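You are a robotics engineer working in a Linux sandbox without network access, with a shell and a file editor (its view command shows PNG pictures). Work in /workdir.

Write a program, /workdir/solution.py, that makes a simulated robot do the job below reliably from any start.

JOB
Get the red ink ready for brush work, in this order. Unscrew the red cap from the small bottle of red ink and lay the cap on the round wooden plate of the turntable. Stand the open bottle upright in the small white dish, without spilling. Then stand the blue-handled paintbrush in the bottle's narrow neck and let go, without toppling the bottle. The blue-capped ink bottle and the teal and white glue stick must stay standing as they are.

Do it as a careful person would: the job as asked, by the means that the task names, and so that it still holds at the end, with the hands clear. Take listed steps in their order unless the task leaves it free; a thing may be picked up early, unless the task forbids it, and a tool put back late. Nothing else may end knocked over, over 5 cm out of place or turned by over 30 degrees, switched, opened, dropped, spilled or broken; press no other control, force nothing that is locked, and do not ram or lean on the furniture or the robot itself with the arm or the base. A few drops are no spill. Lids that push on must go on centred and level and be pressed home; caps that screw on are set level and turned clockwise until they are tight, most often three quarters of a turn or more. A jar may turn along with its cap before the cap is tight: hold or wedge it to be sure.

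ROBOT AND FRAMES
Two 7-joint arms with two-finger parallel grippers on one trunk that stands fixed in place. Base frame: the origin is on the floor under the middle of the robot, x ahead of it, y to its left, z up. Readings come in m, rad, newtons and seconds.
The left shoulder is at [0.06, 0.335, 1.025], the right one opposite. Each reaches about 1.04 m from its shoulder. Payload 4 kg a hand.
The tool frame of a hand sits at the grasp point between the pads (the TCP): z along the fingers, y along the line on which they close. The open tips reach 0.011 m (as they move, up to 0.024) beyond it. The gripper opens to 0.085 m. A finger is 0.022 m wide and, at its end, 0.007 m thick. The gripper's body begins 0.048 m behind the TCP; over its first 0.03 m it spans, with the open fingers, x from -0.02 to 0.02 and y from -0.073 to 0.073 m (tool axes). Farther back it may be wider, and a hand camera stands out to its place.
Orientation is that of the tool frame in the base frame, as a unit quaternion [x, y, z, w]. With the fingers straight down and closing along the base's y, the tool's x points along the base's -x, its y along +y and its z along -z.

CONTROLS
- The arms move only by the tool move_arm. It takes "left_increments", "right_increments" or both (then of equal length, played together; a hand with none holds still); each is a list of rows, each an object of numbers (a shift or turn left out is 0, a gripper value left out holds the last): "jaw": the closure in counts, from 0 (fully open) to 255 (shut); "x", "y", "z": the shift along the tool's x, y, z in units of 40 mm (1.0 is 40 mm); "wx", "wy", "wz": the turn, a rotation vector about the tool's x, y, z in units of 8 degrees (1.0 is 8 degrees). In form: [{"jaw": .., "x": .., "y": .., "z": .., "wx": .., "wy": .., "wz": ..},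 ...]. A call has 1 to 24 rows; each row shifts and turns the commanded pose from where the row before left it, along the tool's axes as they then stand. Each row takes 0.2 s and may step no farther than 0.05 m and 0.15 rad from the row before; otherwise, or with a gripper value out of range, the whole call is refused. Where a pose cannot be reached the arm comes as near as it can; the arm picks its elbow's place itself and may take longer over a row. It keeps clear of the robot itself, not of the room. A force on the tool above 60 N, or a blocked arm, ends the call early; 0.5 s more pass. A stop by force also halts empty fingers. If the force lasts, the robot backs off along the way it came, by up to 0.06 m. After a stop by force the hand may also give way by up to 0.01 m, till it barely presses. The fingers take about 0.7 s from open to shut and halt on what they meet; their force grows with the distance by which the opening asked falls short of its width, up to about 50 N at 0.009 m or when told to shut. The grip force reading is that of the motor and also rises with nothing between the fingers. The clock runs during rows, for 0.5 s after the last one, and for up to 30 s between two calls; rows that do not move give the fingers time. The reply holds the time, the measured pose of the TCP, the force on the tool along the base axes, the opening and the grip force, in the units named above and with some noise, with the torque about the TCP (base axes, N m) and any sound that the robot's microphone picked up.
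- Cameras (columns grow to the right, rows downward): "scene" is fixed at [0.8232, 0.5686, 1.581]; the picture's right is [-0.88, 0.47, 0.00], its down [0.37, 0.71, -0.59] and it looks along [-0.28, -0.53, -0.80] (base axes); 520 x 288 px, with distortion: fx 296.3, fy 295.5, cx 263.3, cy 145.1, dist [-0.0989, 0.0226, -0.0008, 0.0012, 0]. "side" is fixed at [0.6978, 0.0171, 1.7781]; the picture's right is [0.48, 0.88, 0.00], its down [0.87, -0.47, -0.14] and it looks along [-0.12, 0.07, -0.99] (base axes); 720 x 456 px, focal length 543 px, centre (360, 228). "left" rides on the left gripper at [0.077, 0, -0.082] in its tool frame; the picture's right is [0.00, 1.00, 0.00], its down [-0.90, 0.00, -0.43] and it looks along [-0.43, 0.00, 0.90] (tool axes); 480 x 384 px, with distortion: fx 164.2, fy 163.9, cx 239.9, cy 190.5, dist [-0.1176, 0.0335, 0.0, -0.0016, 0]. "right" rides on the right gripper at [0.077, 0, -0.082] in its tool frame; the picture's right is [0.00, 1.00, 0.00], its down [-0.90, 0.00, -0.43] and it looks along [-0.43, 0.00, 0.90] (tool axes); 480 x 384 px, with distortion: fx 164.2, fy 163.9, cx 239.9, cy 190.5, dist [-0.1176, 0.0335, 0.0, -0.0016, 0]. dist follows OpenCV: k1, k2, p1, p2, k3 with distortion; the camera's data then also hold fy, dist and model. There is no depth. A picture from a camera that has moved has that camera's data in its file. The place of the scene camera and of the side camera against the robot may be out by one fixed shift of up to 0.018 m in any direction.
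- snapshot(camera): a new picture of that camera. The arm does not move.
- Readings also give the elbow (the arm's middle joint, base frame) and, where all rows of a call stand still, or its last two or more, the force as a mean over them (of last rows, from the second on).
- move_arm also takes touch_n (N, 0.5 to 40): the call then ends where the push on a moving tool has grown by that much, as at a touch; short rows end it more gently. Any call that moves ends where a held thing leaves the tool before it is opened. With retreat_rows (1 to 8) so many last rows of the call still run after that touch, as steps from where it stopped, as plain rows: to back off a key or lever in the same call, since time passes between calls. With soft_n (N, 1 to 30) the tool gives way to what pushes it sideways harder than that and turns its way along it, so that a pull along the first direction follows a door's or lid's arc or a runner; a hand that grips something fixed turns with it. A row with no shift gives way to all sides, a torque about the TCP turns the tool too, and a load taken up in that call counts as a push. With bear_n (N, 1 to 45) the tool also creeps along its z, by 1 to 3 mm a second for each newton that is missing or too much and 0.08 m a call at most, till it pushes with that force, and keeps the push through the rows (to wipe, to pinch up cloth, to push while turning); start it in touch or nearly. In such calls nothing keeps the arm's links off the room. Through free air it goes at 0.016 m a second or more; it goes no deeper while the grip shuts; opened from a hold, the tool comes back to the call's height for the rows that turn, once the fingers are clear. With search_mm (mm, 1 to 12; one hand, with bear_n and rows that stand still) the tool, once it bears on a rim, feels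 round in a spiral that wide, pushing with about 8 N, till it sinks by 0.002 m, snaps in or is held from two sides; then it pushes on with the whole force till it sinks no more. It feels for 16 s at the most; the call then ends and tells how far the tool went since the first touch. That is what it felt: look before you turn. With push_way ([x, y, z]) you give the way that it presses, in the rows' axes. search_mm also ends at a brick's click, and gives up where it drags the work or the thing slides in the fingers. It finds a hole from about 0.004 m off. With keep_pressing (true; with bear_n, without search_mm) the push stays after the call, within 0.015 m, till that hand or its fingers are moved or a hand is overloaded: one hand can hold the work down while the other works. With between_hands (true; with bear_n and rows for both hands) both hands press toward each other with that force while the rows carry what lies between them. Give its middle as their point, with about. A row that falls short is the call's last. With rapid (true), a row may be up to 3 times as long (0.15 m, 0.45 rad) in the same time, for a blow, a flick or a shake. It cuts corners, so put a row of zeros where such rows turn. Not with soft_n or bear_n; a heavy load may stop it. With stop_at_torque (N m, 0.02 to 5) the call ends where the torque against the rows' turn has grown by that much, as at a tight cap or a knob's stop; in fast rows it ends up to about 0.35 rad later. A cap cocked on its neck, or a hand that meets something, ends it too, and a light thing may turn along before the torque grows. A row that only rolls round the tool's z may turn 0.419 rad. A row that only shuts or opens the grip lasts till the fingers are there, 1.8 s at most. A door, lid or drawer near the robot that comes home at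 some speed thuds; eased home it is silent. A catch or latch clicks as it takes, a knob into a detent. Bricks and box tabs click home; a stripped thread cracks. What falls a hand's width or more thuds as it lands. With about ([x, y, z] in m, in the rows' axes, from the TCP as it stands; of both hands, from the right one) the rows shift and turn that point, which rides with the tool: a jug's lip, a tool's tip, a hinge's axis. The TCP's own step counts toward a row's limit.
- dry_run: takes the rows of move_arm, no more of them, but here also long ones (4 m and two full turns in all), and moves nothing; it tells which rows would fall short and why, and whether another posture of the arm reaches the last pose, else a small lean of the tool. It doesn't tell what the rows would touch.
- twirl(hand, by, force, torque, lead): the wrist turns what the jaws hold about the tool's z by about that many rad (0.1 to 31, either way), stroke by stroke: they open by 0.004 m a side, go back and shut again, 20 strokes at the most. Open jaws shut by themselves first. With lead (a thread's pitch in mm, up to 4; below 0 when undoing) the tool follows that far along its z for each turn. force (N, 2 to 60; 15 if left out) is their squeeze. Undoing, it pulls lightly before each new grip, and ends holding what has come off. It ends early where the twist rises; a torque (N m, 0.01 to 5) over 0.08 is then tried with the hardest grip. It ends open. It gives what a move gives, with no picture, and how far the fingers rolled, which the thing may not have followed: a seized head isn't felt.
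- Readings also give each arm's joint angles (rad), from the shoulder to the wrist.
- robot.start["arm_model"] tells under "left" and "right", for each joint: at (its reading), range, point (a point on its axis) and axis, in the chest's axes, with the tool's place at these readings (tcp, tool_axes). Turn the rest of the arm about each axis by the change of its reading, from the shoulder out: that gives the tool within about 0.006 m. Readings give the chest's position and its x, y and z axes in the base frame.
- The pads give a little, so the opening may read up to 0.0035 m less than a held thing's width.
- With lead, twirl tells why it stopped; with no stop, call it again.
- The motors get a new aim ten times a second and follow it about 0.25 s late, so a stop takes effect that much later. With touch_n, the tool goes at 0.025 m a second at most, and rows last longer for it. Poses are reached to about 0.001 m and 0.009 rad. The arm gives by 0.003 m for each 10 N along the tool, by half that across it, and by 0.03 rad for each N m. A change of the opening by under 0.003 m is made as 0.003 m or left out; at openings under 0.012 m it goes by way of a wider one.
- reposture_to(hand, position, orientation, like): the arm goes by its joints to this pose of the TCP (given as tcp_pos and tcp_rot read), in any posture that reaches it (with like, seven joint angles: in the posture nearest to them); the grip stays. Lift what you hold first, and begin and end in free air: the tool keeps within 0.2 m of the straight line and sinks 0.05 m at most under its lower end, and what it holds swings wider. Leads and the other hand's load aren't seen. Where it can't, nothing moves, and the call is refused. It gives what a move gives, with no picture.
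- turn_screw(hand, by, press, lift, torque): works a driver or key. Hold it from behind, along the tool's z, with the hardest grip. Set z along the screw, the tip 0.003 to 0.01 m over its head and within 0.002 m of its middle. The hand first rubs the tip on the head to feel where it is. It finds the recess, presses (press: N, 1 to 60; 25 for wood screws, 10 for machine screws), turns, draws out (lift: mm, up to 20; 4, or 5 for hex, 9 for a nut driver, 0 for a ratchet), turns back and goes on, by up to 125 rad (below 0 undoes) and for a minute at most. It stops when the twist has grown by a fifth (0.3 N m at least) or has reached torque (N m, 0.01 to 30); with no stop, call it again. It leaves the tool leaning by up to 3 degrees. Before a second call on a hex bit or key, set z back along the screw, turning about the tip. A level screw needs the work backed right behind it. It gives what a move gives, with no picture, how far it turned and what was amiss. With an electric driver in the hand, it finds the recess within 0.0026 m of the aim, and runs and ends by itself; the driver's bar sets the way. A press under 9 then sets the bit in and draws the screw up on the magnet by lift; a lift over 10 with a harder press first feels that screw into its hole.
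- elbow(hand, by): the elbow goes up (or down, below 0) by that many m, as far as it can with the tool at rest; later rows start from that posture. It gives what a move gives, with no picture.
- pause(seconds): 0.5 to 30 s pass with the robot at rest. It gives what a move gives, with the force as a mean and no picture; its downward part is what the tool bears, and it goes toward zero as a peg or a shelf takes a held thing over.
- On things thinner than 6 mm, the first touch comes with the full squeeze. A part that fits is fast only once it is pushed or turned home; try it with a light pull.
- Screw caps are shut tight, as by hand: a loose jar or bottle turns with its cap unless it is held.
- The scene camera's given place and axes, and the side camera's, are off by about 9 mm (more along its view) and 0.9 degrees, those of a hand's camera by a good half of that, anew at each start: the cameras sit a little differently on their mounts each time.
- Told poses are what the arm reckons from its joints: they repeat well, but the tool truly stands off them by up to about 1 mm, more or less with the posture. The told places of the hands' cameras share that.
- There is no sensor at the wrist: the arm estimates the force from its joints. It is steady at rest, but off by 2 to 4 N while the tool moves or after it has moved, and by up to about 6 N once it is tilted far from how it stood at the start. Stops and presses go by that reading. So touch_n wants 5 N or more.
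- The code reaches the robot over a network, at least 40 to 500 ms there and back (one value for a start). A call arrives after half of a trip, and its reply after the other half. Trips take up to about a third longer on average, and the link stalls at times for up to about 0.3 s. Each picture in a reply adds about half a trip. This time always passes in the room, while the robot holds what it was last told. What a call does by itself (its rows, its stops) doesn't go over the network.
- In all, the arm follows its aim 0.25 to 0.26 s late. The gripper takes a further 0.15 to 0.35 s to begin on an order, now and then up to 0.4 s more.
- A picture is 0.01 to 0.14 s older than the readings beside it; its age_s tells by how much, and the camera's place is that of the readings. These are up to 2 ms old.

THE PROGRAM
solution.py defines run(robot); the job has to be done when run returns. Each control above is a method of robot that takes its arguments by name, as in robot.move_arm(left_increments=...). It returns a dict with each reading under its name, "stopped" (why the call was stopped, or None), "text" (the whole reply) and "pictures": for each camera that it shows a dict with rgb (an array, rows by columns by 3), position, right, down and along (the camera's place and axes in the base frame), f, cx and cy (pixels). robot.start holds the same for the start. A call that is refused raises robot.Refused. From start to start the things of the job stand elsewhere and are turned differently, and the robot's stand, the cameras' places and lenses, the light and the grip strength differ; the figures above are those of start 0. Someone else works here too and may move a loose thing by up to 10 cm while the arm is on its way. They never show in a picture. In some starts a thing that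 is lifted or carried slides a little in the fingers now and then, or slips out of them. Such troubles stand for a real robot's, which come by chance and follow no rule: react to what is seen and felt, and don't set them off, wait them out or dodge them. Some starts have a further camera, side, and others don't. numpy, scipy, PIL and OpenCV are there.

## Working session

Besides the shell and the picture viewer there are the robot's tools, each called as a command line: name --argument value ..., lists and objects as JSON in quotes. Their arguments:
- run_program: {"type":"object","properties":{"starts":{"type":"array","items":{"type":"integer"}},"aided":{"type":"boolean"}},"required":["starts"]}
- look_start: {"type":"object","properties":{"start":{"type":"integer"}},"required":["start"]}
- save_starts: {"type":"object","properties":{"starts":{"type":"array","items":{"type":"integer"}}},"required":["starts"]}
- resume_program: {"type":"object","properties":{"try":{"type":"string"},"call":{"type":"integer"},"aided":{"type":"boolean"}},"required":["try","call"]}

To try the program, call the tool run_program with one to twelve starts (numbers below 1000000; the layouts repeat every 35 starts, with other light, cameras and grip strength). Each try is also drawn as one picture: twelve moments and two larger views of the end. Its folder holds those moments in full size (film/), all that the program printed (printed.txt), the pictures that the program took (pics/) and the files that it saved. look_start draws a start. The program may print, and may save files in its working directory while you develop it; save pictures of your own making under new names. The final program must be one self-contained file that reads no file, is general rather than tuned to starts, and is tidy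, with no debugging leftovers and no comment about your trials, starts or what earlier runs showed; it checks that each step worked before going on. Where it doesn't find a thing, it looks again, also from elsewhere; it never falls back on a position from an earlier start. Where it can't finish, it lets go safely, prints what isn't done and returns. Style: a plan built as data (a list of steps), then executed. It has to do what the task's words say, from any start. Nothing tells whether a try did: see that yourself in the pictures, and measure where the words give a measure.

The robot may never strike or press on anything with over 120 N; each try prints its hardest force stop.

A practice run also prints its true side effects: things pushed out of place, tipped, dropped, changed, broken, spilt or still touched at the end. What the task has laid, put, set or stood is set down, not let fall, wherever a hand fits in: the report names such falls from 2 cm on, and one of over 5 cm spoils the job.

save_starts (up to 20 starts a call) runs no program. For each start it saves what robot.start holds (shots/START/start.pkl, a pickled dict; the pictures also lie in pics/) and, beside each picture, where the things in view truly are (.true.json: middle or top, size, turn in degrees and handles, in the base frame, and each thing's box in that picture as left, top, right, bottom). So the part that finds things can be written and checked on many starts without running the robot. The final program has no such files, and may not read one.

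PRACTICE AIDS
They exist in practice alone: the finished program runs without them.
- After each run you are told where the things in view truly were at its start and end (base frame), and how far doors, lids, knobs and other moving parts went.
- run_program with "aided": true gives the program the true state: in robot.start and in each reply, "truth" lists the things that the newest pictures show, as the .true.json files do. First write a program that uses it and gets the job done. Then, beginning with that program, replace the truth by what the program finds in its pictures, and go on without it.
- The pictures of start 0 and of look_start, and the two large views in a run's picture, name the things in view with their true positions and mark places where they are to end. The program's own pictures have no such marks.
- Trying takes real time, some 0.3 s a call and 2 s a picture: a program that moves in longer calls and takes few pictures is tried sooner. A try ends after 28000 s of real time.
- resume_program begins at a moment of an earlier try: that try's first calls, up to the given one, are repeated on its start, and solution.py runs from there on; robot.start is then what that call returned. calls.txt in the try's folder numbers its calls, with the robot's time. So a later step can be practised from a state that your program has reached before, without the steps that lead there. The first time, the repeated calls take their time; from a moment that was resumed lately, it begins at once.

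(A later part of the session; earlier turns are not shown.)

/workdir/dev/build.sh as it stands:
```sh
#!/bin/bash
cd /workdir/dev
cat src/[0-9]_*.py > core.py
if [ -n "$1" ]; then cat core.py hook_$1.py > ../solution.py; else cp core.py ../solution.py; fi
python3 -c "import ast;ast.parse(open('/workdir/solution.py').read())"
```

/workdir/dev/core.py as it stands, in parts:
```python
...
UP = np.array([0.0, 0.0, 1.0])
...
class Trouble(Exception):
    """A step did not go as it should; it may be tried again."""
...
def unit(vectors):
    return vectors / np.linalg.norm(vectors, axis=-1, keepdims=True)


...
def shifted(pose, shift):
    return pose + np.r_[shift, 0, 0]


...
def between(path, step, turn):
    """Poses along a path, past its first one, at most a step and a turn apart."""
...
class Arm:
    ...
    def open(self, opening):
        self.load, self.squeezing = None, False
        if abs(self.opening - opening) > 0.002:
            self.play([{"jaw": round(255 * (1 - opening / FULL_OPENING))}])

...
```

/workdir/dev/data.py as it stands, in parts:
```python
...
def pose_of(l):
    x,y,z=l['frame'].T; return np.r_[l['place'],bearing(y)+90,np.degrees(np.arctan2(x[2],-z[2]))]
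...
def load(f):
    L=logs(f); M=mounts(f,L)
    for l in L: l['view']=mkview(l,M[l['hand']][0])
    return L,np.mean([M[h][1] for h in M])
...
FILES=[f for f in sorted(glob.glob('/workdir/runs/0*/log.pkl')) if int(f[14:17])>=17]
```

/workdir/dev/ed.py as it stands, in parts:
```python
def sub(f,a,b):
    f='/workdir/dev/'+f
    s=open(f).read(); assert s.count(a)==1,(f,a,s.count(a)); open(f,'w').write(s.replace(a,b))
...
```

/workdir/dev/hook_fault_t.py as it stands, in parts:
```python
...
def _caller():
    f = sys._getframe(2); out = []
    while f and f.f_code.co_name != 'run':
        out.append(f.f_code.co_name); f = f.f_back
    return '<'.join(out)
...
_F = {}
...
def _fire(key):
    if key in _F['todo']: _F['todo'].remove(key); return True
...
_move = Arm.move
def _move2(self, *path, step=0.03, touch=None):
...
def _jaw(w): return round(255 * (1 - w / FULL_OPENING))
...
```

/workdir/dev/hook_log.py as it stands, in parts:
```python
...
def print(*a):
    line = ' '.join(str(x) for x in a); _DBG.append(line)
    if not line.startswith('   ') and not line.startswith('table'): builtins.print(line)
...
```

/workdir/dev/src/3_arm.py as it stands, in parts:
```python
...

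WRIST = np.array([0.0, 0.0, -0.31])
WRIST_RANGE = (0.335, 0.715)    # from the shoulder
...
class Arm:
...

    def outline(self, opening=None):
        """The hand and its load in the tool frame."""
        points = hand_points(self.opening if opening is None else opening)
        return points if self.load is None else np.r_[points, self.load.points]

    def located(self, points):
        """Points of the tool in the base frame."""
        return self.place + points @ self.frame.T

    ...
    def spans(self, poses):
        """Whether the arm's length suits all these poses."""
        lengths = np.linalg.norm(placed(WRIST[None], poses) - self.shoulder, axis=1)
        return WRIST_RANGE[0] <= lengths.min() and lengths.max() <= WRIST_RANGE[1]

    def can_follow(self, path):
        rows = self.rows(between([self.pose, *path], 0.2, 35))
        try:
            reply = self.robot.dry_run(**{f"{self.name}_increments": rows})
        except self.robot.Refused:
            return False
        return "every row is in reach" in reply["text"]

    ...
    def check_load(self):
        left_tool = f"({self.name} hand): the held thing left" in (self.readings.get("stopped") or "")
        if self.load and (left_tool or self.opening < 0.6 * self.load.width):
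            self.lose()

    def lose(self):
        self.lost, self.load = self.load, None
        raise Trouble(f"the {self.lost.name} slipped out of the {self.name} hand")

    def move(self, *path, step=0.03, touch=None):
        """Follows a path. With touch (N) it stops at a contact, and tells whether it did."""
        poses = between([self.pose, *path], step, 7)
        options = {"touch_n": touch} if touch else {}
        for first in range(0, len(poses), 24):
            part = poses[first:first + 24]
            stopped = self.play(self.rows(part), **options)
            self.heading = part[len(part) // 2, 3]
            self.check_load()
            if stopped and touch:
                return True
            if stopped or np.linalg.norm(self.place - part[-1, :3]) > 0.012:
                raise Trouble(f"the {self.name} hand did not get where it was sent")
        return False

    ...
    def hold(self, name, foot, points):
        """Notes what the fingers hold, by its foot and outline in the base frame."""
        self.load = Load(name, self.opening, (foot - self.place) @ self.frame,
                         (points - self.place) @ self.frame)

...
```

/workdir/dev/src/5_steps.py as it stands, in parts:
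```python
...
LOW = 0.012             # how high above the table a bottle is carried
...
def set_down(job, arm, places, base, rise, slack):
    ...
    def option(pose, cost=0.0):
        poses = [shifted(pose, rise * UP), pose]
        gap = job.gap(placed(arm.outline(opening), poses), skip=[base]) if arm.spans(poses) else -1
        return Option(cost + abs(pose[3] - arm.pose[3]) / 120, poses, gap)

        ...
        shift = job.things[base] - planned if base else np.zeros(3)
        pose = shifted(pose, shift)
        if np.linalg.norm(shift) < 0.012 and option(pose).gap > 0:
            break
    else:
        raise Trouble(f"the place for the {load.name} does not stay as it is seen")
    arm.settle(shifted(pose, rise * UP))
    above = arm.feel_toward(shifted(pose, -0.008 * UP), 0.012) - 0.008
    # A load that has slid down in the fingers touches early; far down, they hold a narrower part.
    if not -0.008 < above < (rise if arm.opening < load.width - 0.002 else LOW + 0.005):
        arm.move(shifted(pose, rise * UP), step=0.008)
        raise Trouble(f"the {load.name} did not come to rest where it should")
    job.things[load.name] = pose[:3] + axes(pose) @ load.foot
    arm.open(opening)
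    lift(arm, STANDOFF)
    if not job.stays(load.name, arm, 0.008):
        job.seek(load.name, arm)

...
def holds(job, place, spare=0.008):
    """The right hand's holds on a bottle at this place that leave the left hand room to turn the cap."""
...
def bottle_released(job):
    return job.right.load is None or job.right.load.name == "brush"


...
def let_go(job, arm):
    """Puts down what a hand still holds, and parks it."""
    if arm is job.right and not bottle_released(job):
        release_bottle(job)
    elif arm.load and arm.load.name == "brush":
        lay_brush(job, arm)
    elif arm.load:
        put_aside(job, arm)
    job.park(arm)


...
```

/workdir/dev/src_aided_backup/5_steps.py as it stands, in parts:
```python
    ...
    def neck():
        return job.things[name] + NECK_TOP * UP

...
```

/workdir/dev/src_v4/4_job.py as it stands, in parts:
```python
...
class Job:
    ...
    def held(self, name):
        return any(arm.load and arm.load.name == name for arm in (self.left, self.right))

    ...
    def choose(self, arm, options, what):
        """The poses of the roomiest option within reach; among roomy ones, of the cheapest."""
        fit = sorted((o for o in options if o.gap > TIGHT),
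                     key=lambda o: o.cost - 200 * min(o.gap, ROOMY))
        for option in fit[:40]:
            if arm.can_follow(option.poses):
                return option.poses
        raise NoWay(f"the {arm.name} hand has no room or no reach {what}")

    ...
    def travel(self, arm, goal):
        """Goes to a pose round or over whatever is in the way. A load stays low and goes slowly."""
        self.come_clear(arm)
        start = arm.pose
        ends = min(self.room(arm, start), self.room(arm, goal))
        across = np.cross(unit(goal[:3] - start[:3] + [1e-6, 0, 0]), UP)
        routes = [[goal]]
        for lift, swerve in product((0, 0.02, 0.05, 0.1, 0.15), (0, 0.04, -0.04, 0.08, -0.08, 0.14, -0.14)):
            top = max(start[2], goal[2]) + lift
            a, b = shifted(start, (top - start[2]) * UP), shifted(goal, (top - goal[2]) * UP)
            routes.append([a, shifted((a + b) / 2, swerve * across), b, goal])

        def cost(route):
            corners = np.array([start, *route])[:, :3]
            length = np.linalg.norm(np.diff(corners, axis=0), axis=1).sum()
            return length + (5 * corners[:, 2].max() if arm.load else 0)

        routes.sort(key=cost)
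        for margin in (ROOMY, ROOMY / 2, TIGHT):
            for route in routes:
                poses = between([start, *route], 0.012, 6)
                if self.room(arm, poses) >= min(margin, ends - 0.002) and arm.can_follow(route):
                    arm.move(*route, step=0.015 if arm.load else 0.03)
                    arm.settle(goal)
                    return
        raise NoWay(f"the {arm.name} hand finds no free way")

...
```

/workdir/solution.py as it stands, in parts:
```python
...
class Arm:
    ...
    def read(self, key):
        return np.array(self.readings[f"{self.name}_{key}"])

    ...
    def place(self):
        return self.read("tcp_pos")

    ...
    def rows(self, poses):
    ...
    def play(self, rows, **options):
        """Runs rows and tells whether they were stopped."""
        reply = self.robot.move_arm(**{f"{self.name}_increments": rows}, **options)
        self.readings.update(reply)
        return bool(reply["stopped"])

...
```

```bash
cd /workdir/runs; cat 040_start111/printed.txt; cut -c1-200 040_start111/debug.txt | sed -n '/stand_bottle/,$p' | head -60; cat ../dev/logs.py
```

```text
While trying to stand the open bottle in the dish: the dish was not where it had been.
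The job is done.
   note 18 seek<stand_bottle<attempt dish seen upd err [-0.4  0.  -0.8] 
   note 19 stays<as_planned<close_in<take<pick_up<stand_bottl open bottle seen upd err [-0.5  0.6 -0.8] 
   note 20 stays<as_planned<close_in<take<pick_up<stand_bottl open bottle seen upd err [-0.5  0.2 -0.8] 
   shut left 0.0408 [  0.6404  -0.0256   0.786  -32.0656  20.3477] [1.7 0.3 1.1] 224.4
   T 21 set_down<stand_bottle<attempt red [0.708, 0.05, 0.804] -95.0 12
   T 21 set_down<stand_bottle<attempt dish [0.715, 0.061, 0.765] -107.0 0
   note 21 set_down<stand_bottle<attempt dish UNSEEN  err [ -8.4 -10.   -0.8] 
   T 22 set_down<put_aside<set_down<stand_bottle red [0.646, -0.029, 0.804] -93.0 12
   T 22 set_down<put_aside<set_down<stand_bottle dish [0.66, -0.01, 0.765] -99.0 0
   stop left move<feel_toward<set_down<put_aside<set_down<stand_bottle<at [ 0.6398 -0.0247  0.8165] [ 1.9 -0.4  2. ] stopped in row 8 (left hand): TOUCH
   stop left move<feel_toward<set_down<put_aside<set_down<stand_bottle<at [ 0.6408 -0.0236  0.8164] [1.2 0.3 1. ] stopped in row 4 (left hand): TOUCH
   T 23 stays<set_down<put_aside<set_down<stand_ red [0.65, -0.024, 0.785] -94.0 0
   T 23 stays<set_down<put_aside<set_down<stand_ dish [0.655, -0.018, 0.765] -100.0 0
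   note 23 refresh<stays<set_down<put_aside<set_down<stand_bo dish seen upd err [ 0.2  0.4 -0.8] 
   note 23 stays<set_down<put_aside<set_down<stand_bottle<att open bottle seen upd err [-1.1  1.1 -0.8] 
   joints right [-0.29  0.18  0.03  1.81 -0.15  0.82  0.4 ]
   note 24 seek<set_down<stand_bottle<attempt dish seen upd err [ 0.2  0.4 -0.8] 
While trying to stand the open bottle in the dish: the dish was not where it had been.
   joints left [-0.11  0.17  0.24  1.83 -0.21  0.82  0.46]
   note 25 stays<as_planned<close_in<grip_brush<take_brush<at brush seen upd err [ 1.4 -0.7 -0.3] 
   note 26 stays<as_planned<close_in<grip_brush<take_brush<at brush seen upd err [ 1.8 -0.9 -0.3] 
   stop right move<feel_toward<grip_brush<take_brush<attempt [ 0.638  -0.2628  0.7761] [ 0.8  0.1 -0.7] stopped in row 7 (right hand): TOUCH
   shut right 0.0085 [ 0.6379 -0.2629  0.7768  3.262  35.0584] [ 0.6  1.6 -1.3] 262.2
   joints left [-0.11  0.17  0.24  1.83 -0.21  0.82  0.46]
   T 27 views_of_held_brush<check_aim<aim_brush< brush [0.656, -0.02, 0.933] -174.0 5
   note 27 check_aim<aim_brush<stand_brush<attempt dish seen  err [ 0.2  0.4 -0.8] 
   held 27 (array([0.8, 0.5, 1.1]), array([1. , 1.3, 0.2]))
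   note 27 check_aim<aim_brush<stand_brush<attempt open bottle seen  err [-1.1  1.1 -0.8] 
   stop right move<feel_toward<stand_brush<attempt [ 0.6342 -0.0315  0.89  ] [-0.1  0.   0.2] stopped in row 5 (right hand): TOUCH
   T 28 stand_brush<attempt brush [0.651, -0.022, 0.855] -174.0 6
   held 28 (array([-3.9, -2.2, -0.3]), array([ 0.8,  0.6, -0.1]))
   T 29 stand_brush<attempt brush [0.665, -0.013, 0.849] -167.0 22
   note 29 stand_brush<attempt brush seen upd err [-16.1  -9.9   8.2] BAD
   joints right [ 0.14  0.18  0.54  1.84 -0.29  0.84  0.52]
   note 30 withdraw<attempt brush seen  err [-16.1  -9.9   8.2] BAD
   note 30 withdraw<attempt dish seen  err [ 0.2  0.4 -0.8] 
   note 31 withdraw<attempt cap seen  err [ 0.5 -1.  -0.3] 
   note 31 withdraw<attempt plate seen  err [ 1.1  0.4 -0.8] 
   joints left [ 0.08  0.18  0.48  1.83 -0.28  0.84  0.53]
The job is done.
import pickle,cv2,numpy as np,glob
def logs(f):
    L=pickle.load(open(f if f.endswith('pkl') else f+'/log.pkl','rb'))
    for l in L: l['pic']['rgb']=cv2.imdecode(l['pic']['rgb'],1)
    return L
if __name__=='__main__':
    import sys; from sheet import sheet
    L=logs(sys.argv[1]); idx=eval(sys.argv[2]); ims=[]
    for i in idx:
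        if i>=len(L): continue
        im=L[i]['pic']['rgb'][...,::-1].copy(); cv2.putText(im,f"{i} {L[i]['hand'][0]} {L[i]['who'][-28:]}",(4,378),0,.5,(0,255,255),1); ims.append(im)
    sheet(ims,int(sys.argv[3]) if len(sys.argv)>3 else 4,'/workdir/dev/s1.png',float(sys.argv[4]) if len(sys.argv)>4 else 1)
```

```bash
cd /workdir/dev; python3 logs.py ../runs/040_start111 "[20,21,22,23]" 2 1.3
```

```text
(no output)
```

View /workdir/dev/s1.png

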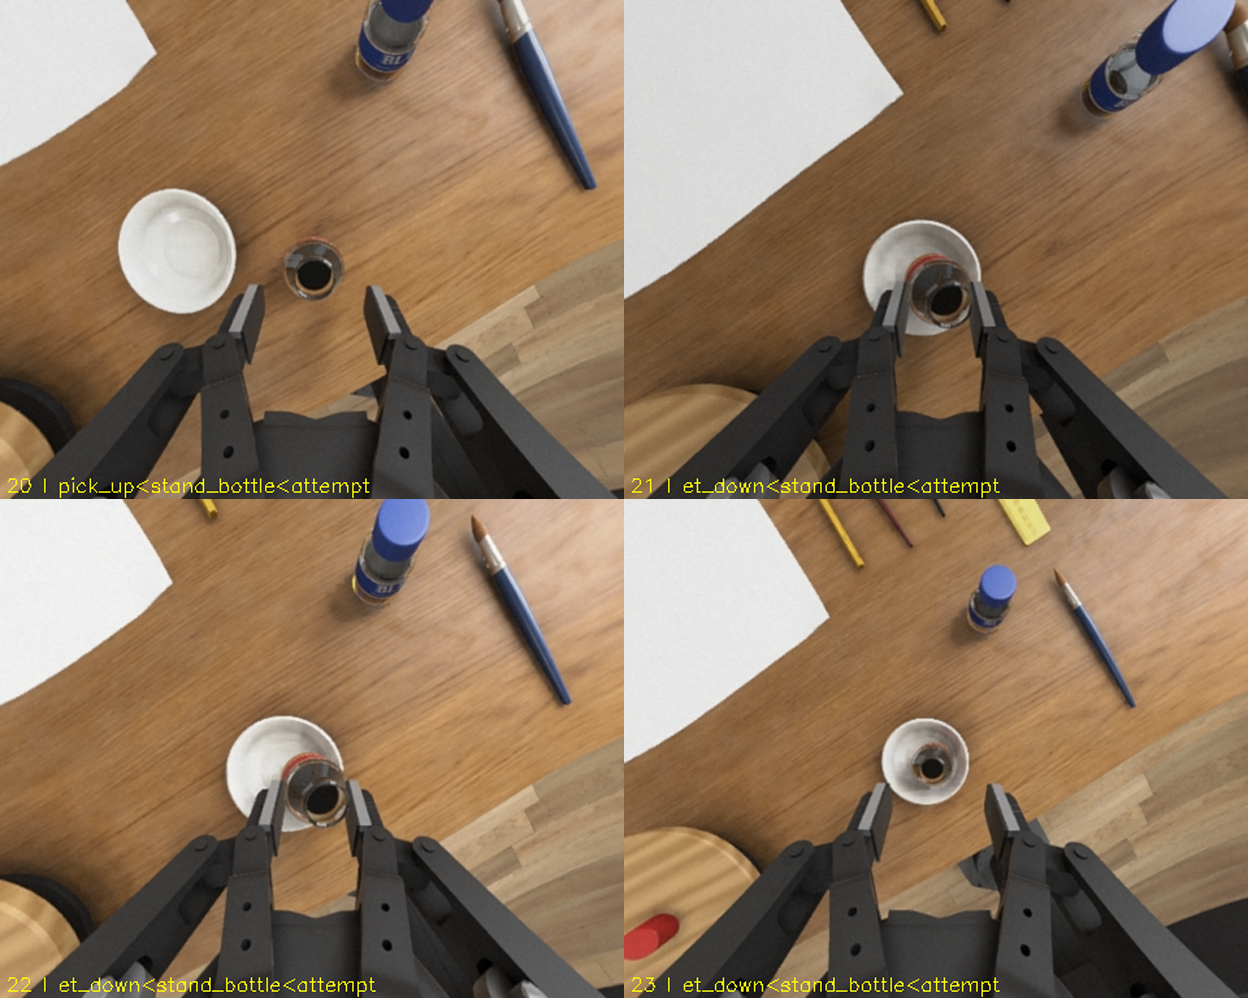

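```bash
cd /workdir/dev; cat > slides.py <<'EOF'
from data import *
import sys
out=[]
for f in FILES:
    try: L=pickle.load(open(f,'rb'))
    except Exception as e: continue
    for i,l in enumerate(L):
        if l['load'] and l['load'][0]=='open bottle' and l['hand']=='left' and 'ids' in l and 'red' in l['ids']:
            t=l['ids']['red']; foot=l['place']+l['frame']@l['load'][2]
            d=(np.array(t['centre'])-foot-.028*UP)*1000
            out.append((f,i,d,t.get('tilt',0),l['load'][1],l['opening'],pose_of(l)[4]))
pickle.dump(out,open('slides.pkl','wb'))
print(len(out))
for f,i,d,t,w,o,lean in out:
    if np.linalg.norm(d)>3.5 or t>2: print(f[14:-8],i,d.round(1),t,round(w,4),round(o,4),round(lean))
print(np.abs([o[2] for o in out if np.linalg.norm(o[2])<3.5]).max(0), sum(o[4]>.035 for o in out))
EOF
python3 slides.py
```

```text
121
018_start30 22 [ 2.  -2.7  2.3] 0 0.0408 0.0408 20
019_start36 21 [-2.9  2.7 -3.7] 2 0.0405 0.0399 10
037_start1007 21 [  0.1  -0.7 -11.6] 2 0.0409 0.0409 20
037_start1007 22 [  0.2  -1.1 -11.2] 2 0.0409 0.0409 20
040_start111 21 [  1.3  -1.8 -19. ] 12 0.0408 0.0371 20
040_start111 22 [  0.7  -2.2 -19.2] 12 0.0408 0.0367 21
[2.8596 2.3369 2.5088] 120
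```

```bash
cd /workdir/dev; rm -rf src_v5; cp -r src src_v5; cat > /tmp/e.py <<'EOF'
import sys; sys.path.insert(0,'/workdir/dev')
from ed import *
f='src/3_arm.py'
sub(f,'''    def can_follow(self, path):''','''    def halfway(self, a, b):
        """The pose between two others, drawn toward the shoulder if the way would lead out of reach."""
        middle = (a + b) / 2
        inward = unit((self.shoulder - middle[:3]) * [1, 1, 0])
        corners = (shifted(middle, pull * inward) for pull in np.arange(0, 0.25, 0.02))
        return next((corner for corner in corners if self.spans(between([a, corner, b], 0.05, 10))), middle)

    def can_follow(self, path):''')
sub(f,'''            self.lose()

    def lose(self):''','''            self.lose()
        if self.holds("open bottle") and self.opening < self.load.width - 0.002:
            self.follow_slide()

    def follow_slide(self):
        """A narrower grip means that the bottle has slid down till the fingertips hold its shoulder
        or its neck. The hand goes up by as much."""
        foot, tips = self.located(self.load.foot), self.located(FINGERTIPS)
        sag = (foot[2] - tips[2] + np.interp(self.opening, (0.025, 0.039), (0.05, 0.04))) * UP
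        self.hold(self.load.name, foot - sag, self.located(self.load.points) - sag)
        self.move(shifted(self.pose, sag), step=0.008)
        raise Trouble("the open bottle slid in the fingers")

    def lose(self):''')
sub(f,'''    def move(self, *path, step=0.03, touch=None):
        """Follows a path. With touch (N) it stops at a contact, and tells whether it did."""''','''    def move(self, *path, step=0.03, touch=None, leg=24):
        """Follows a path, checking its load after each leg of so many steps.
        With touch (N) it stops at a contact, and tells whether it did."""''')
sub(f,'''        for first in range(0, len(poses), 24):
            part = poses[first:first + 24]''','''        for first in range(0, len(poses), leg):
            part = poses[first:first + leg]''')
sub(f,'''    def outline(self, opening=None):''','''    def holds(self, name):
        return self.load is not None and self.load.name == name

    def outline(self, opening=None):''')
sub(f,'''WRIST = np.array''','''FINGERTIPS = np.array([0.0, 0.0, 0.0175])
WRIST = np.array''')
f='src/4_job.py'
sub(f,'''        return any(arm.load and arm.load.name == name for arm in (self.left, self.right))''','''        return self.left.holds(name) or self.right.holds(name)''')
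sub(f,'''            if arm.can_follow(option.poses):''','''            if arm.can_follow([arm.halfway(arm.pose, option.poses[0]), *option.poses]):''')
sub(f,'''        routes = [[goal]]
        for lift, swerve in product((0, 0.02, 0.05, 0.1, 0.15), (0, 0.04, -0.04, 0.08, -0.08, 0.14, -0.14)):
            top = max(start[2], goal[2]) + lift
            a, b = shifted(start, (top - start[2]) * UP), shifted(goal, (top - goal[2]) * UP)
            routes.append([a, shifted((a + b) / 2, swerve * across), b, goal])
''','''        routes = [[goal], [arm.halfway(start, goal), goal]]
        for lift in (0, 0.02, 0.05, 0.1, 0.15):
            top = max(start[2], goal[2]) + lift
            a, b = shifted(start, (top - start[2]) * UP), shifted(goal, (top - goal[2]) * UP)
            middle = arm.halfway(a, b)
            routes += [[a, shifted(middle, swerve * across), b, goal]
                       for swerve in (0, 0.04, -0.04, 0.08, -0.08, 0.14, -0.14)]
''')
sub(f,'''                    arm.move(*route, step=0.015 if arm.load else 0.03)''','''                    arm.move(*route, step=0.015 if arm.load else 0.03, leg=2 if arm.holds("open bottle") else 24)''')
f='src/5_steps.py'
sub(f,'''    # A load that has slid down in the fingers touches early; far down, they hold a narrower part.
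    if not -0.008 < above < (rise if arm.opening < load.width - 0.002 else LOW + 0.005):''','''    # A load that has slid down in the fingers touches early.
    if not -0.008 < above < LOW + 0.005:''')
sub(f,'''    return job.right.load is None or job.right.load.name == "brush"''','''    return job.right.load is None or job.right.holds("brush")''')
sub(f,'''    elif arm.load and arm.load.name == "brush":''','''    elif arm.holds("brush"):''')
EOF
python3 /tmp/e.py; cat hook_fault.py; cat fault.sh
```

```text
# ---------------- development hook (truth in place of vision, logging)
import pickle, sys, traceback
np.set_printoptions(suppress=True, precision=4, linewidth=200)
LOG = []
DETAIL = False
import builtins
_DBG = []
def print(*a):
    line = ' '.join(str(x) for x in a); _DBG.append(line)
    if not line.startswith('   ') and not line.startswith('table'): builtins.print(line)
_S = {}
def _caller():
    f = sys._getframe(2); out = []
    while f and f.f_code.co_name != 'run':
        out.append(f.f_code.co_name); f = f.f_back
    return '<'.join(out)
_look0 = Job.look
class _Spy:
    def __init__(s, r): s._r = r
    def __getattr__(s, k): return getattr(s._r, k)
    def snapshot(s, **k):
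        r = s._r.snapshot(**k); _S['_truth'] = r.get('truth'); return r
def _look(self, arm):
    v = _look0(self, arm); pic = v.picture; v.truth = _S['_truth']; v.n = len(LOG)
    small = dict(pic); small['rgb'] = cv2.imencode('.png', np.asarray(pic['rgb']))[1]
    LOG.append(dict(hand=arm.name, pic=small, truth=v.truth, who=_caller(), place=arm.place, frame=arm.frame, opening=arm.opening, table=self.table,
                    things={k: np.array(x) for k, x in self.things.items()}, load=None if not arm.load else tuple(arm.load),
                    other=(self.other(arm).pose, self.other(arm).opening, None if not self.other(arm).load else tuple(self.other(arm).load))))
    _track(v.truth, len(LOG) - 1, _caller())
    return v
Job.look = _look
def _ids(truth):
    out = {}
    for kind, names in (('ink bottle', ('red', 'blue')), ('ink bottle cap', ('cap', 'bluecap'))):
        L = [t for t in truth if t['name'] == kind]
        if names[0] not in _S: 
            if len(L) == 2: L.sort(key=lambda t: -t['centre'][1]); out.update(zip(names, L))
            continue
        d = lambda t, n: np.linalg.norm(np.subtract(t['centre'], _S[n]['centre']))
        if len(L) == 2: L.sort(key=lambda t: d(t, names[1])); out[names[1]], out[names[0]] = L
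        elif L: out[names[1] if d(L[0], names[1]) < .01 else names[0]] = L[0]
    for t in truth:
        k = {'mixing dish': 'dish', 'ink brush': 'brush', 'glue stick': 'glue stick', 'turntable plate': 'plate'}.get(t['name'])
        if k and not (k == 'brush' and t['size'][0] < .0105): out[k] = t
    return out
def _track(truth, n, who):
    if truth is None: return
    I = _ids(truth); LOG[-1]['ids'] = I
    for k, t in I.items():
        if k in _S and k != 'bluecap' and (np.abs(np.subtract(t['centre'], _S[k]['centre'])).max() > .0015 or abs(t.get('tilt', 0) - _S[k].get('tilt', 0)) > 2):
            print('   T', n, who[:40], k, t['centre'], t.get('yaw'), t.get('tilt'))
        _S[k] = t
def _true(name):
    t = _S.get({'closed bottle': 'red', 'open bottle': 'red', 'blue bottle': 'blue'}.get(name, name))
    if t is None: return None
    return np.array(t['centre']) - UP * {'closed bottle': .028, 'open bottle': .028, 'blue bottle': .028, 'cap': .0065, 'dish': .015, 'plate': .038, 'glue stick': .048, 'brush': 0}[name]
_note = Job.note
def _note2(self, name, view, *a, **k):
    before = self.things.get(name); r = _note(self, name, view, *a, **k); c = _caller()
    if self.things.get(name) is not before or not c.startswith('refresh'):
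        T = _true(name); e = None if T is None or name not in self.things else ((self.middle(name) - T) * 1000).round(1)
        print('   note', view.n, c[:50], name, 'seen' if r else 'UNSEEN', 'upd' if self.things.get(name) is not before else '', 'err', e, 'BAD' if r and e is not None and abs(e).max() > 9 else '')
    return r
Job.note = _note2
_locate = locate
def locate(job, views):
    _locate(job, views)
    print('   located table %.4f' % job.table, {k: None if _true(k) is None else ((job.middle(k) - _true(k))[:2] * 1000).round(1).tolist() for k in job.things})
_fh = Job.find_held
def _fh2(self, view, arm):
    b = _fh(self, view, arm); ref = arm.located(arm.load.points[[0, -1]]); T = _true('brush')
    print('   held', view.n, None if b is None else (((b - ref)[0] * 1000).round(1), None if T is None else ((b.mean(0) - T) * 1000).round(1)))
    return b
Job.find_held = _fh2
_play = Arm.play
def _play2(self, rows, **o):
    r = _play(self, rows, **o)
    if DETAIL and 'unscrew' in _caller() and 'take' not in _caller() and 'travel' not in _caller(): print('     ', _caller()[:12], self.place, self.read('wrist_force'), self.readings['right_tcp_pos'], self.readings['left_ft_torque'][2])
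    if r: print('   stop', self.name, _caller()[:60], self.place, self.read('wrist_force'), self.readings['stopped'][:200].replace('the force on the tool changed by as much as was asked', 'TOUCH').split(';')[0])
    return r
Arm.play = _play2
_shut = Arm.shut
def _shut2(self):
    w = _shut(self); print('   shut', self.name, w, self.pose.round(4), self.read('wrist_force'), self.readings['time_s']); return w
Arm.shut = _shut2
_untw = Arm.untwist
def _untw2(self):
    a = self.read('joint angles'); _untw(self); b = self.read('joint angles')
    print('   joints', self.name, a.round(2), *(('->', b.round(2)) if abs(a - b).max() > .05 else ()))
    if abs(a[0]) > 1.2 or a[5] < 0: print('UNTWIST', self.name, a.round(2), b.round(2), _caller()[:50])
Arm.untwist = _untw2
_run = run
def run(robot):
    if 'truth' in robot.start: _S.update(_ids(robot.start['truth']))
    try: _run(_Spy(robot))
    except Exception: print(traceback.format_exc())
    finally: pickle.dump(LOG, open('log.pkl', 'wb')); open('debug.txt', 'w').write('\n'.join(_DBG) + '\n')


# ---------------- fault injection
FAULTS = {'slide left':.6,'slide right':.6,'slack left':.5,'slack right':.5,'drop loose':.7,'drop beside':.0}
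_F = {}
_attempt = attempt
def _shiftbelief(job, names, turn=False):
    rng = _F['rng']
    for _ in range(50):
        a = rng.uniform(0, 6.28); d = rng.uniform(.04, .1) * np.array([np.cos(a), np.sin(a), 0])
        new = job.middle(names[0]) + d
        if job.gap(new[None] * [1, 1, 0] + job.table * UP, skip=names) > .04 and .55 < new[0] < .82: break
    for n in names: job.things[n] = job.things[n] + d
    if turn:
        m = job.middle(names[0]); job.things[names[0]] = m + Rotation.from_euler('z', rng.uniform(-30, 30), degrees=True).apply(job.things[names[0]] - m)
    print('INJECT belief', names, d.round(3))
def _fire(key):
    if key in _F['todo']: _F['todo'].remove(key); return True
def attempt(job, what, action, *a):
    _F['job'] = job
    if action is bring_bottle and _fire('move closed'): _shiftbelief(job, ['closed bottle'])
    if action is stand_bottle and _fire('move open'): _shiftbelief(job, ['open bottle'])
    if action is stand_bottle and _fire('move dish'): _shiftbelief(job, ['dish'])
    if action is take_brush and _fire('move brush'): _shiftbelief(job, ['brush'], True)
    if action is stand_brush and _fire('move both'): _shiftbelief(job, ['dish', 'open bottle'])
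    return _attempt(job, what, action, *a)
_move = Arm.move
def _move2(self, *path, step=0.03, touch=None):
    c = _caller(); key = self.load and 'drop ' + self.load.name
    if key and c.startswith('travel') and ('set_down' in c or 'aim_brush' in c) and 'face' not in c and _fire(key):
        poses = between([self.pose, *path], step, 7); rng = _F['rng']
        k = int(rng.integers(max(1, len(poses) - 6), len(poses) + 1)) if key == 'drop open bottle' else int(rng.integers(1, len(poses) + 1))
        for first in range(0, max(0, k - 4), 20): self.play(self.rows(poses[first:min(first + 20, k - 4)]))
        first = max(0, k - 4); rows = self.rows(poses[first:k + 2]); w = self.opening
        rows[max(0, k - first - 2)]['jaw'] = round(255 * (1 - (w + .008) / FULL_OPENING))
        self.play(rows); self.heading = poses[k - 1][3]; self.play([{'jaw': 255}])
        print('INJECT', key, k, 'of', len(poses), self.place.round(3))
        self.readings['stopped'] = f'({self.name} hand): the held thing left'; self.check_load()
    return _move(self, *path, step=step, touch=touch)
Arm.move = _move2
_nudge = Arm.nudge
def _jaw(w): return round(255 * (1 - w / FULL_OPENING))
def _nudge2(self, rise, turn=0):
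    c = _caller()
    if not (c.startswith('cap_comes_off') and rise > 0): return _nudge(self, rise, turn)
    job = _F['job']; rng = _F['rng']; pull = sys._getframe(1).f_locals['pulls'] - 1
    if pull == 0: _F['n'] = _F.get('n', 0) + 1
    n = _F['n']
    if pull == 0 and n == 1 and _fire('slide left'):
        self.play([{'jaw': _jaw(.037)}]); _nudge(self, .005); self.play([{'jaw': 255}]); _nudge(self, .002); print('INJECT slide left', self.opening); return
    if pull == 0 and n == 2 and _fire('slide right'):
        job.right.play([{'jaw': _jaw(.047)}]); _nudge(self, rise); job.right.play([{'jaw': 255}]); print('INJECT slide right', job.right.opening); return
    if pull == 0 and n == 3 and _fire('slack left'):
        self.play([{'jaw': _jaw(.037)}]); _nudge(self, rise); print('INJECT slack left', self.opening); return
    if pull == 0 and n == 4 and _fire('slack right'):
        job.right.play([{'jaw': _jaw(.047)}]); _nudge(self, rise); print('INJECT slack right', job.right.opening); return
    _nudge(self, rise); print('   pull', n, pull, round(job.right.place[2] - sys._getframe(1).f_locals['height'], 4), self.read('gripper_force'), job.right.read('gripper_force'))
    if n >= 6 and pull >= 2 and abs(job.right.place[2] - sys._getframe(1).f_locals['height']) < .001:
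        if rng.uniform() < .5 or pull == 4:
            if _fire('drop loose'):
                self.play([{'jaw': _jaw(.04)}]); self.play([{'jaw': 255}]); print('INJECT drop loose at pull', pull); return
        if pull == 4 and _fire('drop beside'):
            a = rng.uniform(-1.2, 1.2) + np.radians(job.right.pose[3]); d = rng.uniform(.02, .05) * np.array([np.cos(a), np.sin(a), 0]); p = self.pose
            self.move(shifted(p, d)); self.play([{'jaw': _jaw(.04)}]); self.play([{'jaw': 255}]); self.move(p); print('INJECT drop beside', d.round(3))
Arm.nudge = _nudge2
_run1 = run
def run(robot):
    _F['rng'] = rng = np.random.default_rng(int(np.asarray(robot.start['pictures']['left']['rgb']).sum()) + 1)
    _F['todo'] = [k for k, p in FAULTS.items() if rng.uniform() < p]
    _run1(robot)
#!/bin/bash
cd /workdir/dev
python3 - "$1" "${2:-0}" <<'PY'
import sys
open('hook_fault.py','w').write(open('hook_fault_t.py').read().replace('__FAULTS__',sys.argv[1]).replace('__SEED__',sys.argv[2]))
PY
./build.sh fault
```

```bash
cd /workdir/dev; python3 - <<'EOF'
s=open('hook_fault_t.py').read()
s=s.replace('''def _move2(self, *path, step=0.03, touch=None):
    c = _caller(); key = self.load and 'drop ' + self.load.name
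''','''def _move2(self, *path, step=0.03, touch=None, leg=24):
    c = _caller(); key = self.load and 'drop ' + self.load.name
    if key == 'drop open bottle' and c.startswith('travel<carry') and path[-1][2] > self.place[2] + .02 and self.load.width > .038 and _fire('sag'):
        rng = _F['rng']; p = self.pose; s = rng.uniform(.016, .03); poses = between([p, *path], step, 7)
        go = lambda *q, st=.008: self.play(self.rows(between([self.pose, *q], st, 7)))
        go(shifted(p, -LOW * UP)); self.play([{'jaw': _jaw(.05)}]); go(shifted(p, (s - LOW) * UP)); self.play([{'jaw': 255}])
        up = next(i for i, q in enumerate(poses) if q[2] > path[-1][2] - .001)
        k = int(rng.integers(up, min(up + 4, len(poses) - 1)))
        go(shifted(p, (poses[up][2] - p[2]) * UP)); self.play(self.rows(poses[up:k + 1])); self.heading = poses[k][3]
        print('INJECT sag', round(s, 4), self.opening, k - up, 'of', len(poses) - up)
        path = poses[k + 1:]
''')
s=s.replace("return _move(self, *path, step=step, touch=touch)","return _move(self, *path, step=step, touch=touch, leg=leg)")
open('hook_fault_t.py','w').write(s)
EOF
./build.sh log; grep -c . ../solution.py
```

```text
1447
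```

run_program --starts '[109,111,1007,118]' --aided true

```text
start 109: the program ran to its end; ended at 325 s after 215 calls; force stops 0; side effects: none; picture: runs/042_start109/film.png
truly, at the start (base frame, m): ink bottle middle [0.77, -0.05, 0.778], turned -90.0 degrees; turntable top [0.7, 0.33, 0.795], turned -90.0 degrees; mixing dish middle [0.822, 0.066, 0.765], turned -8.0 degrees; ink brush middle [0.72, -0.26, 0.755], turned -90.0 degrees; ink bottle middle [0.81, -0.16, 0.778], turned -90.0 degrees; glue stick middle [0.759, 0.159, 0.798], turned -8.0 degrees; turntable plate middle [0.7, 0.33, 0.788], turned to -0.0 degrees (shut 0.0, open 360.0); model turntable middle [0.7, 0.33, 0.765], turned -90.0 degrees; ink bottle cap middle [0.77, -0.05, 0.803], turned -90.0 degrees; ink bottle cap middle [0.81, -0.16, 0.803], turned -90.0 degrees
truly, at the end (base frame, m): ink bottle middle [0.821, 0.065, 0.785], turned -60.0 degrees; turntable top [0.7, 0.33, 0.795], turned -90.0 degrees; mixing dish middle [0.822, 0.066, 0.765], turned -8.0 degrees; ink brush middle [0.837, 0.074, 0.849], turned -174.0 degrees; ink bottle middle [0.81, -0.16, 0.778], turned -90.0 degrees; glue stick middle [0.759, 0.159, 0.798], turned -8.0 degrees; ink bottle cap middle [0.701, 0.329, 0.801], turned -90.0 degrees; turntable plate middle [0.7, 0.33, 0.788], turned to 0.0 degrees (shut 0.0, open 360.0)
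truly, parts that move: turntable plate turns from 0 (shut) to 360 (open) degrees: -0 at the start, -0 to -0 on the way, 0 at the end
The job is done.

start 111: the program ran to its end; ended at 317 s after 222 calls; force stops 0; side effects: none; picture: runs/042_start111/film.png
truly, at the start (base frame, m): ink bottle middle [0.72, -0.05, 0.778], turned -90.0 degrees; turntable top [0.65, 0.33, 0.795], turned -90.0 degrees; mixing dish middle [0.707, 0.051, 0.765], turned -109.0 degrees; ink brush middle [0.67, -0.26, 0.755], turned -90.0 degrees; ink bottle middle [0.76, -0.16, 0.778], turned -90.0 degrees; glue stick middle [0.587, 0.193, 0.798], turned 127.0 degrees; turntable plate middle [0.65, 0.33, 0.788], turned to -0.0 degrees (shut 0.0, open 360.0); model turntable middle [0.65, 0.33, 0.765], turned -90.0 degrees; ink bottle cap middle [0.76, -0.16, 0.803], turned -90.0 degrees; ink bottle cap middle [0.72, -0.05, 0.803], turned -90.0 degrees
truly, at the end (base frame, m): ink bottle middle [0.649, 0.124, 0.785], turned -11.0 degrees; turntable top [0.65, 0.33, 0.795], turned -90.0 degrees; mixing dish middle [0.65, 0.125, 0.765], turned -109.0 degrees; ink brush middle [0.665, 0.134, 0.849], turned -178.0 degrees; ink bottle middle [0.76, -0.16, 0.778], turned -90.0 degrees; glue stick middle [0.587, 0.193, 0.798], turned 127.0 degrees; ink bottle cap middle [0.651, 0.329, 0.801], turned -44.0 degrees; turntable plate middle [0.65, 0.33, 0.788], turned to 0.0 degrees (shut 0.0, open 360.0); ink bottle cap middle [0.76, -0.16, 0.803], turned -90.0 degrees
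truly, parts that move: turntable plate turns from 0 (shut) to 360 (open) degrees: -0 at the start, -0 to -0 on the way, 0 at the end
The job is done.

start 1007: the program ran to its end; ended at 324 s after 237 calls; force stops 0; side effects: none; picture: runs/042_start1007/film.png
truly, at the start (base frame, m): ink bottle middle [0.77, 0.0, 0.778], turned -90.0 degrees; turntable top [0.7, 0.38, 0.795], turned -90.0 degrees; mixing dish middle [0.641, 0.134, 0.765], turned 149.0 degrees; ink brush middle [0.72, -0.21, 0.755], turned -90.0 degrees; ink bottle middle [0.81, -0.11, 0.778], turned -90.0 degrees; glue stick middle [0.765, 0.152, 0.798], turned 118.0 degrees; turntable plate middle [0.7, 0.38, 0.788], turned to -0.0 degrees (shut 0.0, open 360.0); model turntable middle [0.7, 0.38, 0.765], turned -90.0 degrees; ink bottle cap middle [0.77, 0.0, 0.803], turned -90.0 degrees
truly, at the end (base frame, m): ink bottle middle [0.641, 0.136, 0.785], turned -85.0 degrees; turntable top [0.7, 0.38, 0.795], turned -90.0 degrees; mixing dish middle [0.641, 0.134, 0.765], turned 149.0 degrees; ink brush middle [0.658, 0.143, 0.849], turned 179.0 degrees; ink bottle middle [0.81, -0.11, 0.778], turned -90.0 degrees; glue stick middle [0.765, 0.152, 0.798], turned 118.0 degrees; ink bottle cap middle [0.701, 0.382, 0.801], turned -84.0 degrees; turntable plate middle [0.7, 0.38, 0.788], turned to -0.0 degrees (shut 0.0, open 360.0)
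truly, parts that move: turntable plate turns from 0 (shut) to 360 (open) degrees: -0 at the start, -0 to -0 on the way, -0 at the end
While trying to stand the open bottle in the dish: the open bottle slipped out of the left hand.
The job is done.

start 118: the program ran to its end; ended at 293 s after 238 calls; force stops 0; side effects: none; picture: runs/042_start118/film.png
truly, at the start (base frame, m): ink bottle middle [0.67, 0.0, 0.778], turned -90.0 degrees; turntable top [0.6, 0.38, 0.795], turned -90.0 degrees; mixing dish middle [0.533, 0.056, 0.765], turned 56.0 degrees; ink brush middle [0.62, -0.21, 0.755], turned -90.0 degrees; ink bottle middle [0.71, -0.11, 0.778], turned -90.0 degrees; glue stick middle [0.734, 0.396, 0.798], turned -161.0 degrees; ink bottle cap middle [0.67, 0.0, 0.803], turned -90.0 degrees; ink bottle cap middle [0.71, -0.11, 0.803], turned -90.0 degrees; turntable plate middle [0.6, 0.38, 0.788], turned to -0.0 degrees (shut 0.0, open 360.0); model turntable middle [0.6, 0.38, 0.765], turned -90.0 degrees
truly, at the end (base frame, m): ink bottle middle [0.532, 0.056, 0.785], turned -92.0 degrees; turntable top [0.6, 0.38, 0.795], turned -90.0 degrees; mixing dish middle [0.533, 0.056, 0.765], turned 56.0 degrees; ink brush middle [0.548, 0.065, 0.849], turned -176.0 degrees; ink bottle middle [0.71, -0.11, 0.778], turned -90.0 degrees; glue stick middle [0.734, 0.396, 0.798], turned -161.0 degrees; ink bottle cap middle [0.601, 0.381, 0.801], turned -26.0 degrees; turntable plate middle [0.6, 0.38, 0.788], turned to -0.3 degrees (shut 0.0, open 360.0); light box switch middle [0.809, -0.634, 0.775], turned to -10.0 degrees (shut -10.0, open 10.0); ink bottle cap middle [0.71, -0.11, 0.803], turned -90.0 degrees
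truly, parts that move: turntable plate turns from 0 (shut) to 360 (open) degrees: -0 at the start, -0.3 to -0 on the way, -0.3 at the end; light box switch turns from -10 (shut) to 10 (open) degrees: -10 at the start, -10 to -10 on the way, -10 at the end
The job is done.
```

```bash
cd /workdir/runs; grep -n "dish" 042_start111/debug.txt | cut -c1-170; echo ----; sed -n '/stand_bottle/,/take_brush/p' 042_start1007/debug.txt | cut -c1-170 | head -30; cd ../dev; diff -r src_v5 src | head -120
```

```text
5:   located table 0.7494 {'closed bottle': [-0.3, -1.0], 'blue bottle': [-0.1, -1.1], 'dish': [-0.0, -0.8], 'glue stick': [0.4, -0.3], 'plate': [1.4, -0.1], 'brush': [-2
41:   T 16 set_down<lay_cap<attempt dish [0.65, 0.125, 0.765] -109.0 0
48:   note 18 refresh<seek<stand_bottle<attempt dish seen upd err [-0.  -0.6 -0.6] 
49:   note 18 seek<stand_bottle<attempt dish seen upd err [-0.  -0.6 -0.6] 
54:   note 21 set_down<stand_bottle<attempt dish seen upd err [ 0.4 -0.2 -0.6] 
66:   note 25 check_aim<aim_brush<stand_brush<attempt dish seen  err [ 0.4 -0.2 -0.6] 
76:   note 28 withdraw<attempt dish seen  err [ 0.4 -0.2 -0.6] 
----
   note 18 seek<stand_bottle<attempt dish seen upd err [-0.4  0.6  0.3] 
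   note 19 stays<as_planned<close_in<take<pick_up<stand_bottl open bottle seen upd err [-0.4  0.5  0.3] 
   note 20 stays<as_planned<close_in<take<pick_up<stand_bottl open bottle seen upd err [-0.4  0.5  0.3] 
   shut left 0.0409 [  0.677    0.0412   0.787  -25.5567  20.044 ] [ 0.   0.1 -0.5] 225.8
   stop left move<travel<carry<set_down<stand_bottle<attempt [0.664  0.07   0.8334] [-0.3 -1.4 -1.2] stopped in row 2 (left hand): the held thing left the tool
While trying to stand the open bottle in the dish: the open bottle slipped out of the left hand.
   joints right [ 0.55  0.26  1.08  1.84 -0.49  0.92  0.73]
   T 21 watch<search_views<seek<regroup<attempt red [0.666, 0.062, 0.778] -87.0 0
   note 21 seek<regroup<attempt open bottle seen upd err [-0.4 -0.1  0.3] 
   joints right [ 0.55  0.26  1.08  1.84 -0.49  0.92  0.73]
   joints right [ 0.55  0.26  1.08  1.84 -0.49  0.92  0.73]
   note 22 seek<stand_bottle<attempt dish seen upd err [-0.4  0.2  0.3] 
   note 23 stays<as_planned<close_in<take<pick_up<stand_bottl open bottle seen upd err [-0.8  0.3  0.3] 
   note 24 stays<as_planned<close_in<take<pick_up<stand_bottl open bottle seen upd err [-0.8  0.3  0.3] 
   shut left 0.0403 [  0.6625   0.068    0.787  -63.9699  20.047 ] [-0.7  0.8  0.7] 251.4
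   T 25 set_down<stand_bottle<attempt red [0.64, 0.135, 0.818] -85.0 2
   note 25 set_down<stand_bottle<attempt dish seen upd err [-0.   0.2  0.3] 
   stop left move<feel_toward<set_down<stand_bottle<attempt [0.6373 0.1393 0.8023] [-0.7  0.1  1.4] stopped in row 13 (left hand): TOUCH
   stop left move<feel_toward<set_down<stand_bottle<attempt [0.6382 0.14   0.8022] [-1.  -0.8  1.3] stopped in row 4 (left hand): TOUCH
   T 26 stays<set_down<stand_bottle<attempt red [0.641, 0.136, 0.785] -85.0 0
   note 26 stays<set_down<stand_bottle<attempt open bottle seen upd err [-0.8  0.2  0.3] 
   joints left [-0.29  0.18  0.03  1.81 -0.15  0.83  0.4 ]
   note 27 stays<as_planned<close_in<grip_brush<take_brush<at brush seen upd err [1.5 1.  0.8] 
diff -r src_v5/3_arm.py src/3_arm.py
6a7
> FINGERTIPS = np.array([0.0, 0.0, 0.0175])
48a50,52
>     def holds(self, name):
>         return self.load is not None and self.load.name == name
> 
71a76,82
>     def halfway(self, a, b):
>         """The pose between two others, drawn toward the shoulder if the way would lead out of reach."""
>         middle = (a + b) / 2
>         inward = unit((self.shoulder - middle[:3]) * [1, 1, 0])
>         corners = (shifted(middle, pull * inward) for pull in np.arange(0, 0.25, 0.02))
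>         return next((corner for corner in corners if self.spans(between([a, corner, b], 0.05, 10))), middle)
> 
89a101,111
>         if self.holds("open bottle") and self.opening < self.load.width - 0.002:
>             self.follow_slide()
> 
>     def follow_slide(self):
>         """A narrower grip means that the bottle has slid down till the fingertips hold its shoulder
>         or its neck. The hand goes up by as much."""
>         foot, tips = self.located(self.load.foot), self.located(FINGERTIPS)
>         sag = (foot[2] - tips[2] + np.interp(self.opening, (0.025, 0.039), (0.05, 0.04))) * UP
>         self.hold(self.load.name, foot - sag, self.located(self.load.points) - sag)
>         self.move(shifted(self.pose, sag), step=0.008)
>         raise Trouble("the open bottle slid in the fingers")
95,96c117,119
<     def move(self, *path, step=0.03, touch=None):
<         """Follows a path. With touch (N) it stops at a contact, and tells whether it did."""
---
>     def move(self, *path, step=0.03, touch=None, leg=24):
>         """Follows a path, checking its load after each leg of so many steps.
>         With touch (N) it stops at a contact, and tells whether it did."""
99,100c122,123
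<         for first in range(0, len(poses), 24):
<             part = poses[first:first + 24]
---
>         for first in range(0, len(poses), leg):
>             part = poses[first:first + leg]
diff -r src_v5/4_job.py src/4_job.py
40c40
<         return any(arm.load and arm.load.name == name for arm in (self.left, self.right))
---
>         return self.left.holds(name) or self.right.holds(name)
82c82
<             if arm.can_follow(option.poses):
---
>             if arm.can_follow([arm.halfway(arm.pose, option.poses[0]), *option.poses]):
99,100c99,100
<         routes = [[goal]]
<         for lift, swerve in product((0, 0.02, 0.05, 0.1, 0.15), (0, 0.04, -0.04, 0.08, -0.08, 0.14, -0.14)):
---
>         routes = [[goal], [arm.halfway(start, goal), goal]]
>         for lift in (0, 0.02, 0.05, 0.1, 0.15):
103c103,105
<             routes.append([a, shifted((a + b) / 2, swerve * across), b, goal])
---
>             middle = arm.halfway(a, b)
>             routes += [[a, shifted(middle, swerve * across), b, goal]
>                        for swerve in (0, 0.04, -0.04, 0.08, -0.08, 0.14, -0.14)]
115c117
<                     arm.move(*route, step=0.015 if arm.load else 0.03)
---
>                     arm.move(*route, step=0.015 if arm.load else 0.03, leg=2 if arm.holds("open bottle") else 24)
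diff -r src_v5/5_steps.py src/5_steps.py
146,147c146,147
<     # A load that has slid down in the fingers touches early; far down, they hold a narrower part.
<     if not -0.008 < above < (rise if arm.opening < load.width - 0.002 else LOW + 0.005):
---
>     # A load that has slid down in the fingers touches early.
>     if not -0.008 < above < LOW + 0.005:
352c352
<     return job.right.load is None or job.right.load.name == "brush"
---
>     return job.right.load is None or job.right.holds("brush")
619c619
<     elif arm.load and arm.load.name == "brush":
---
>     elif arm.holds("brush"):
```

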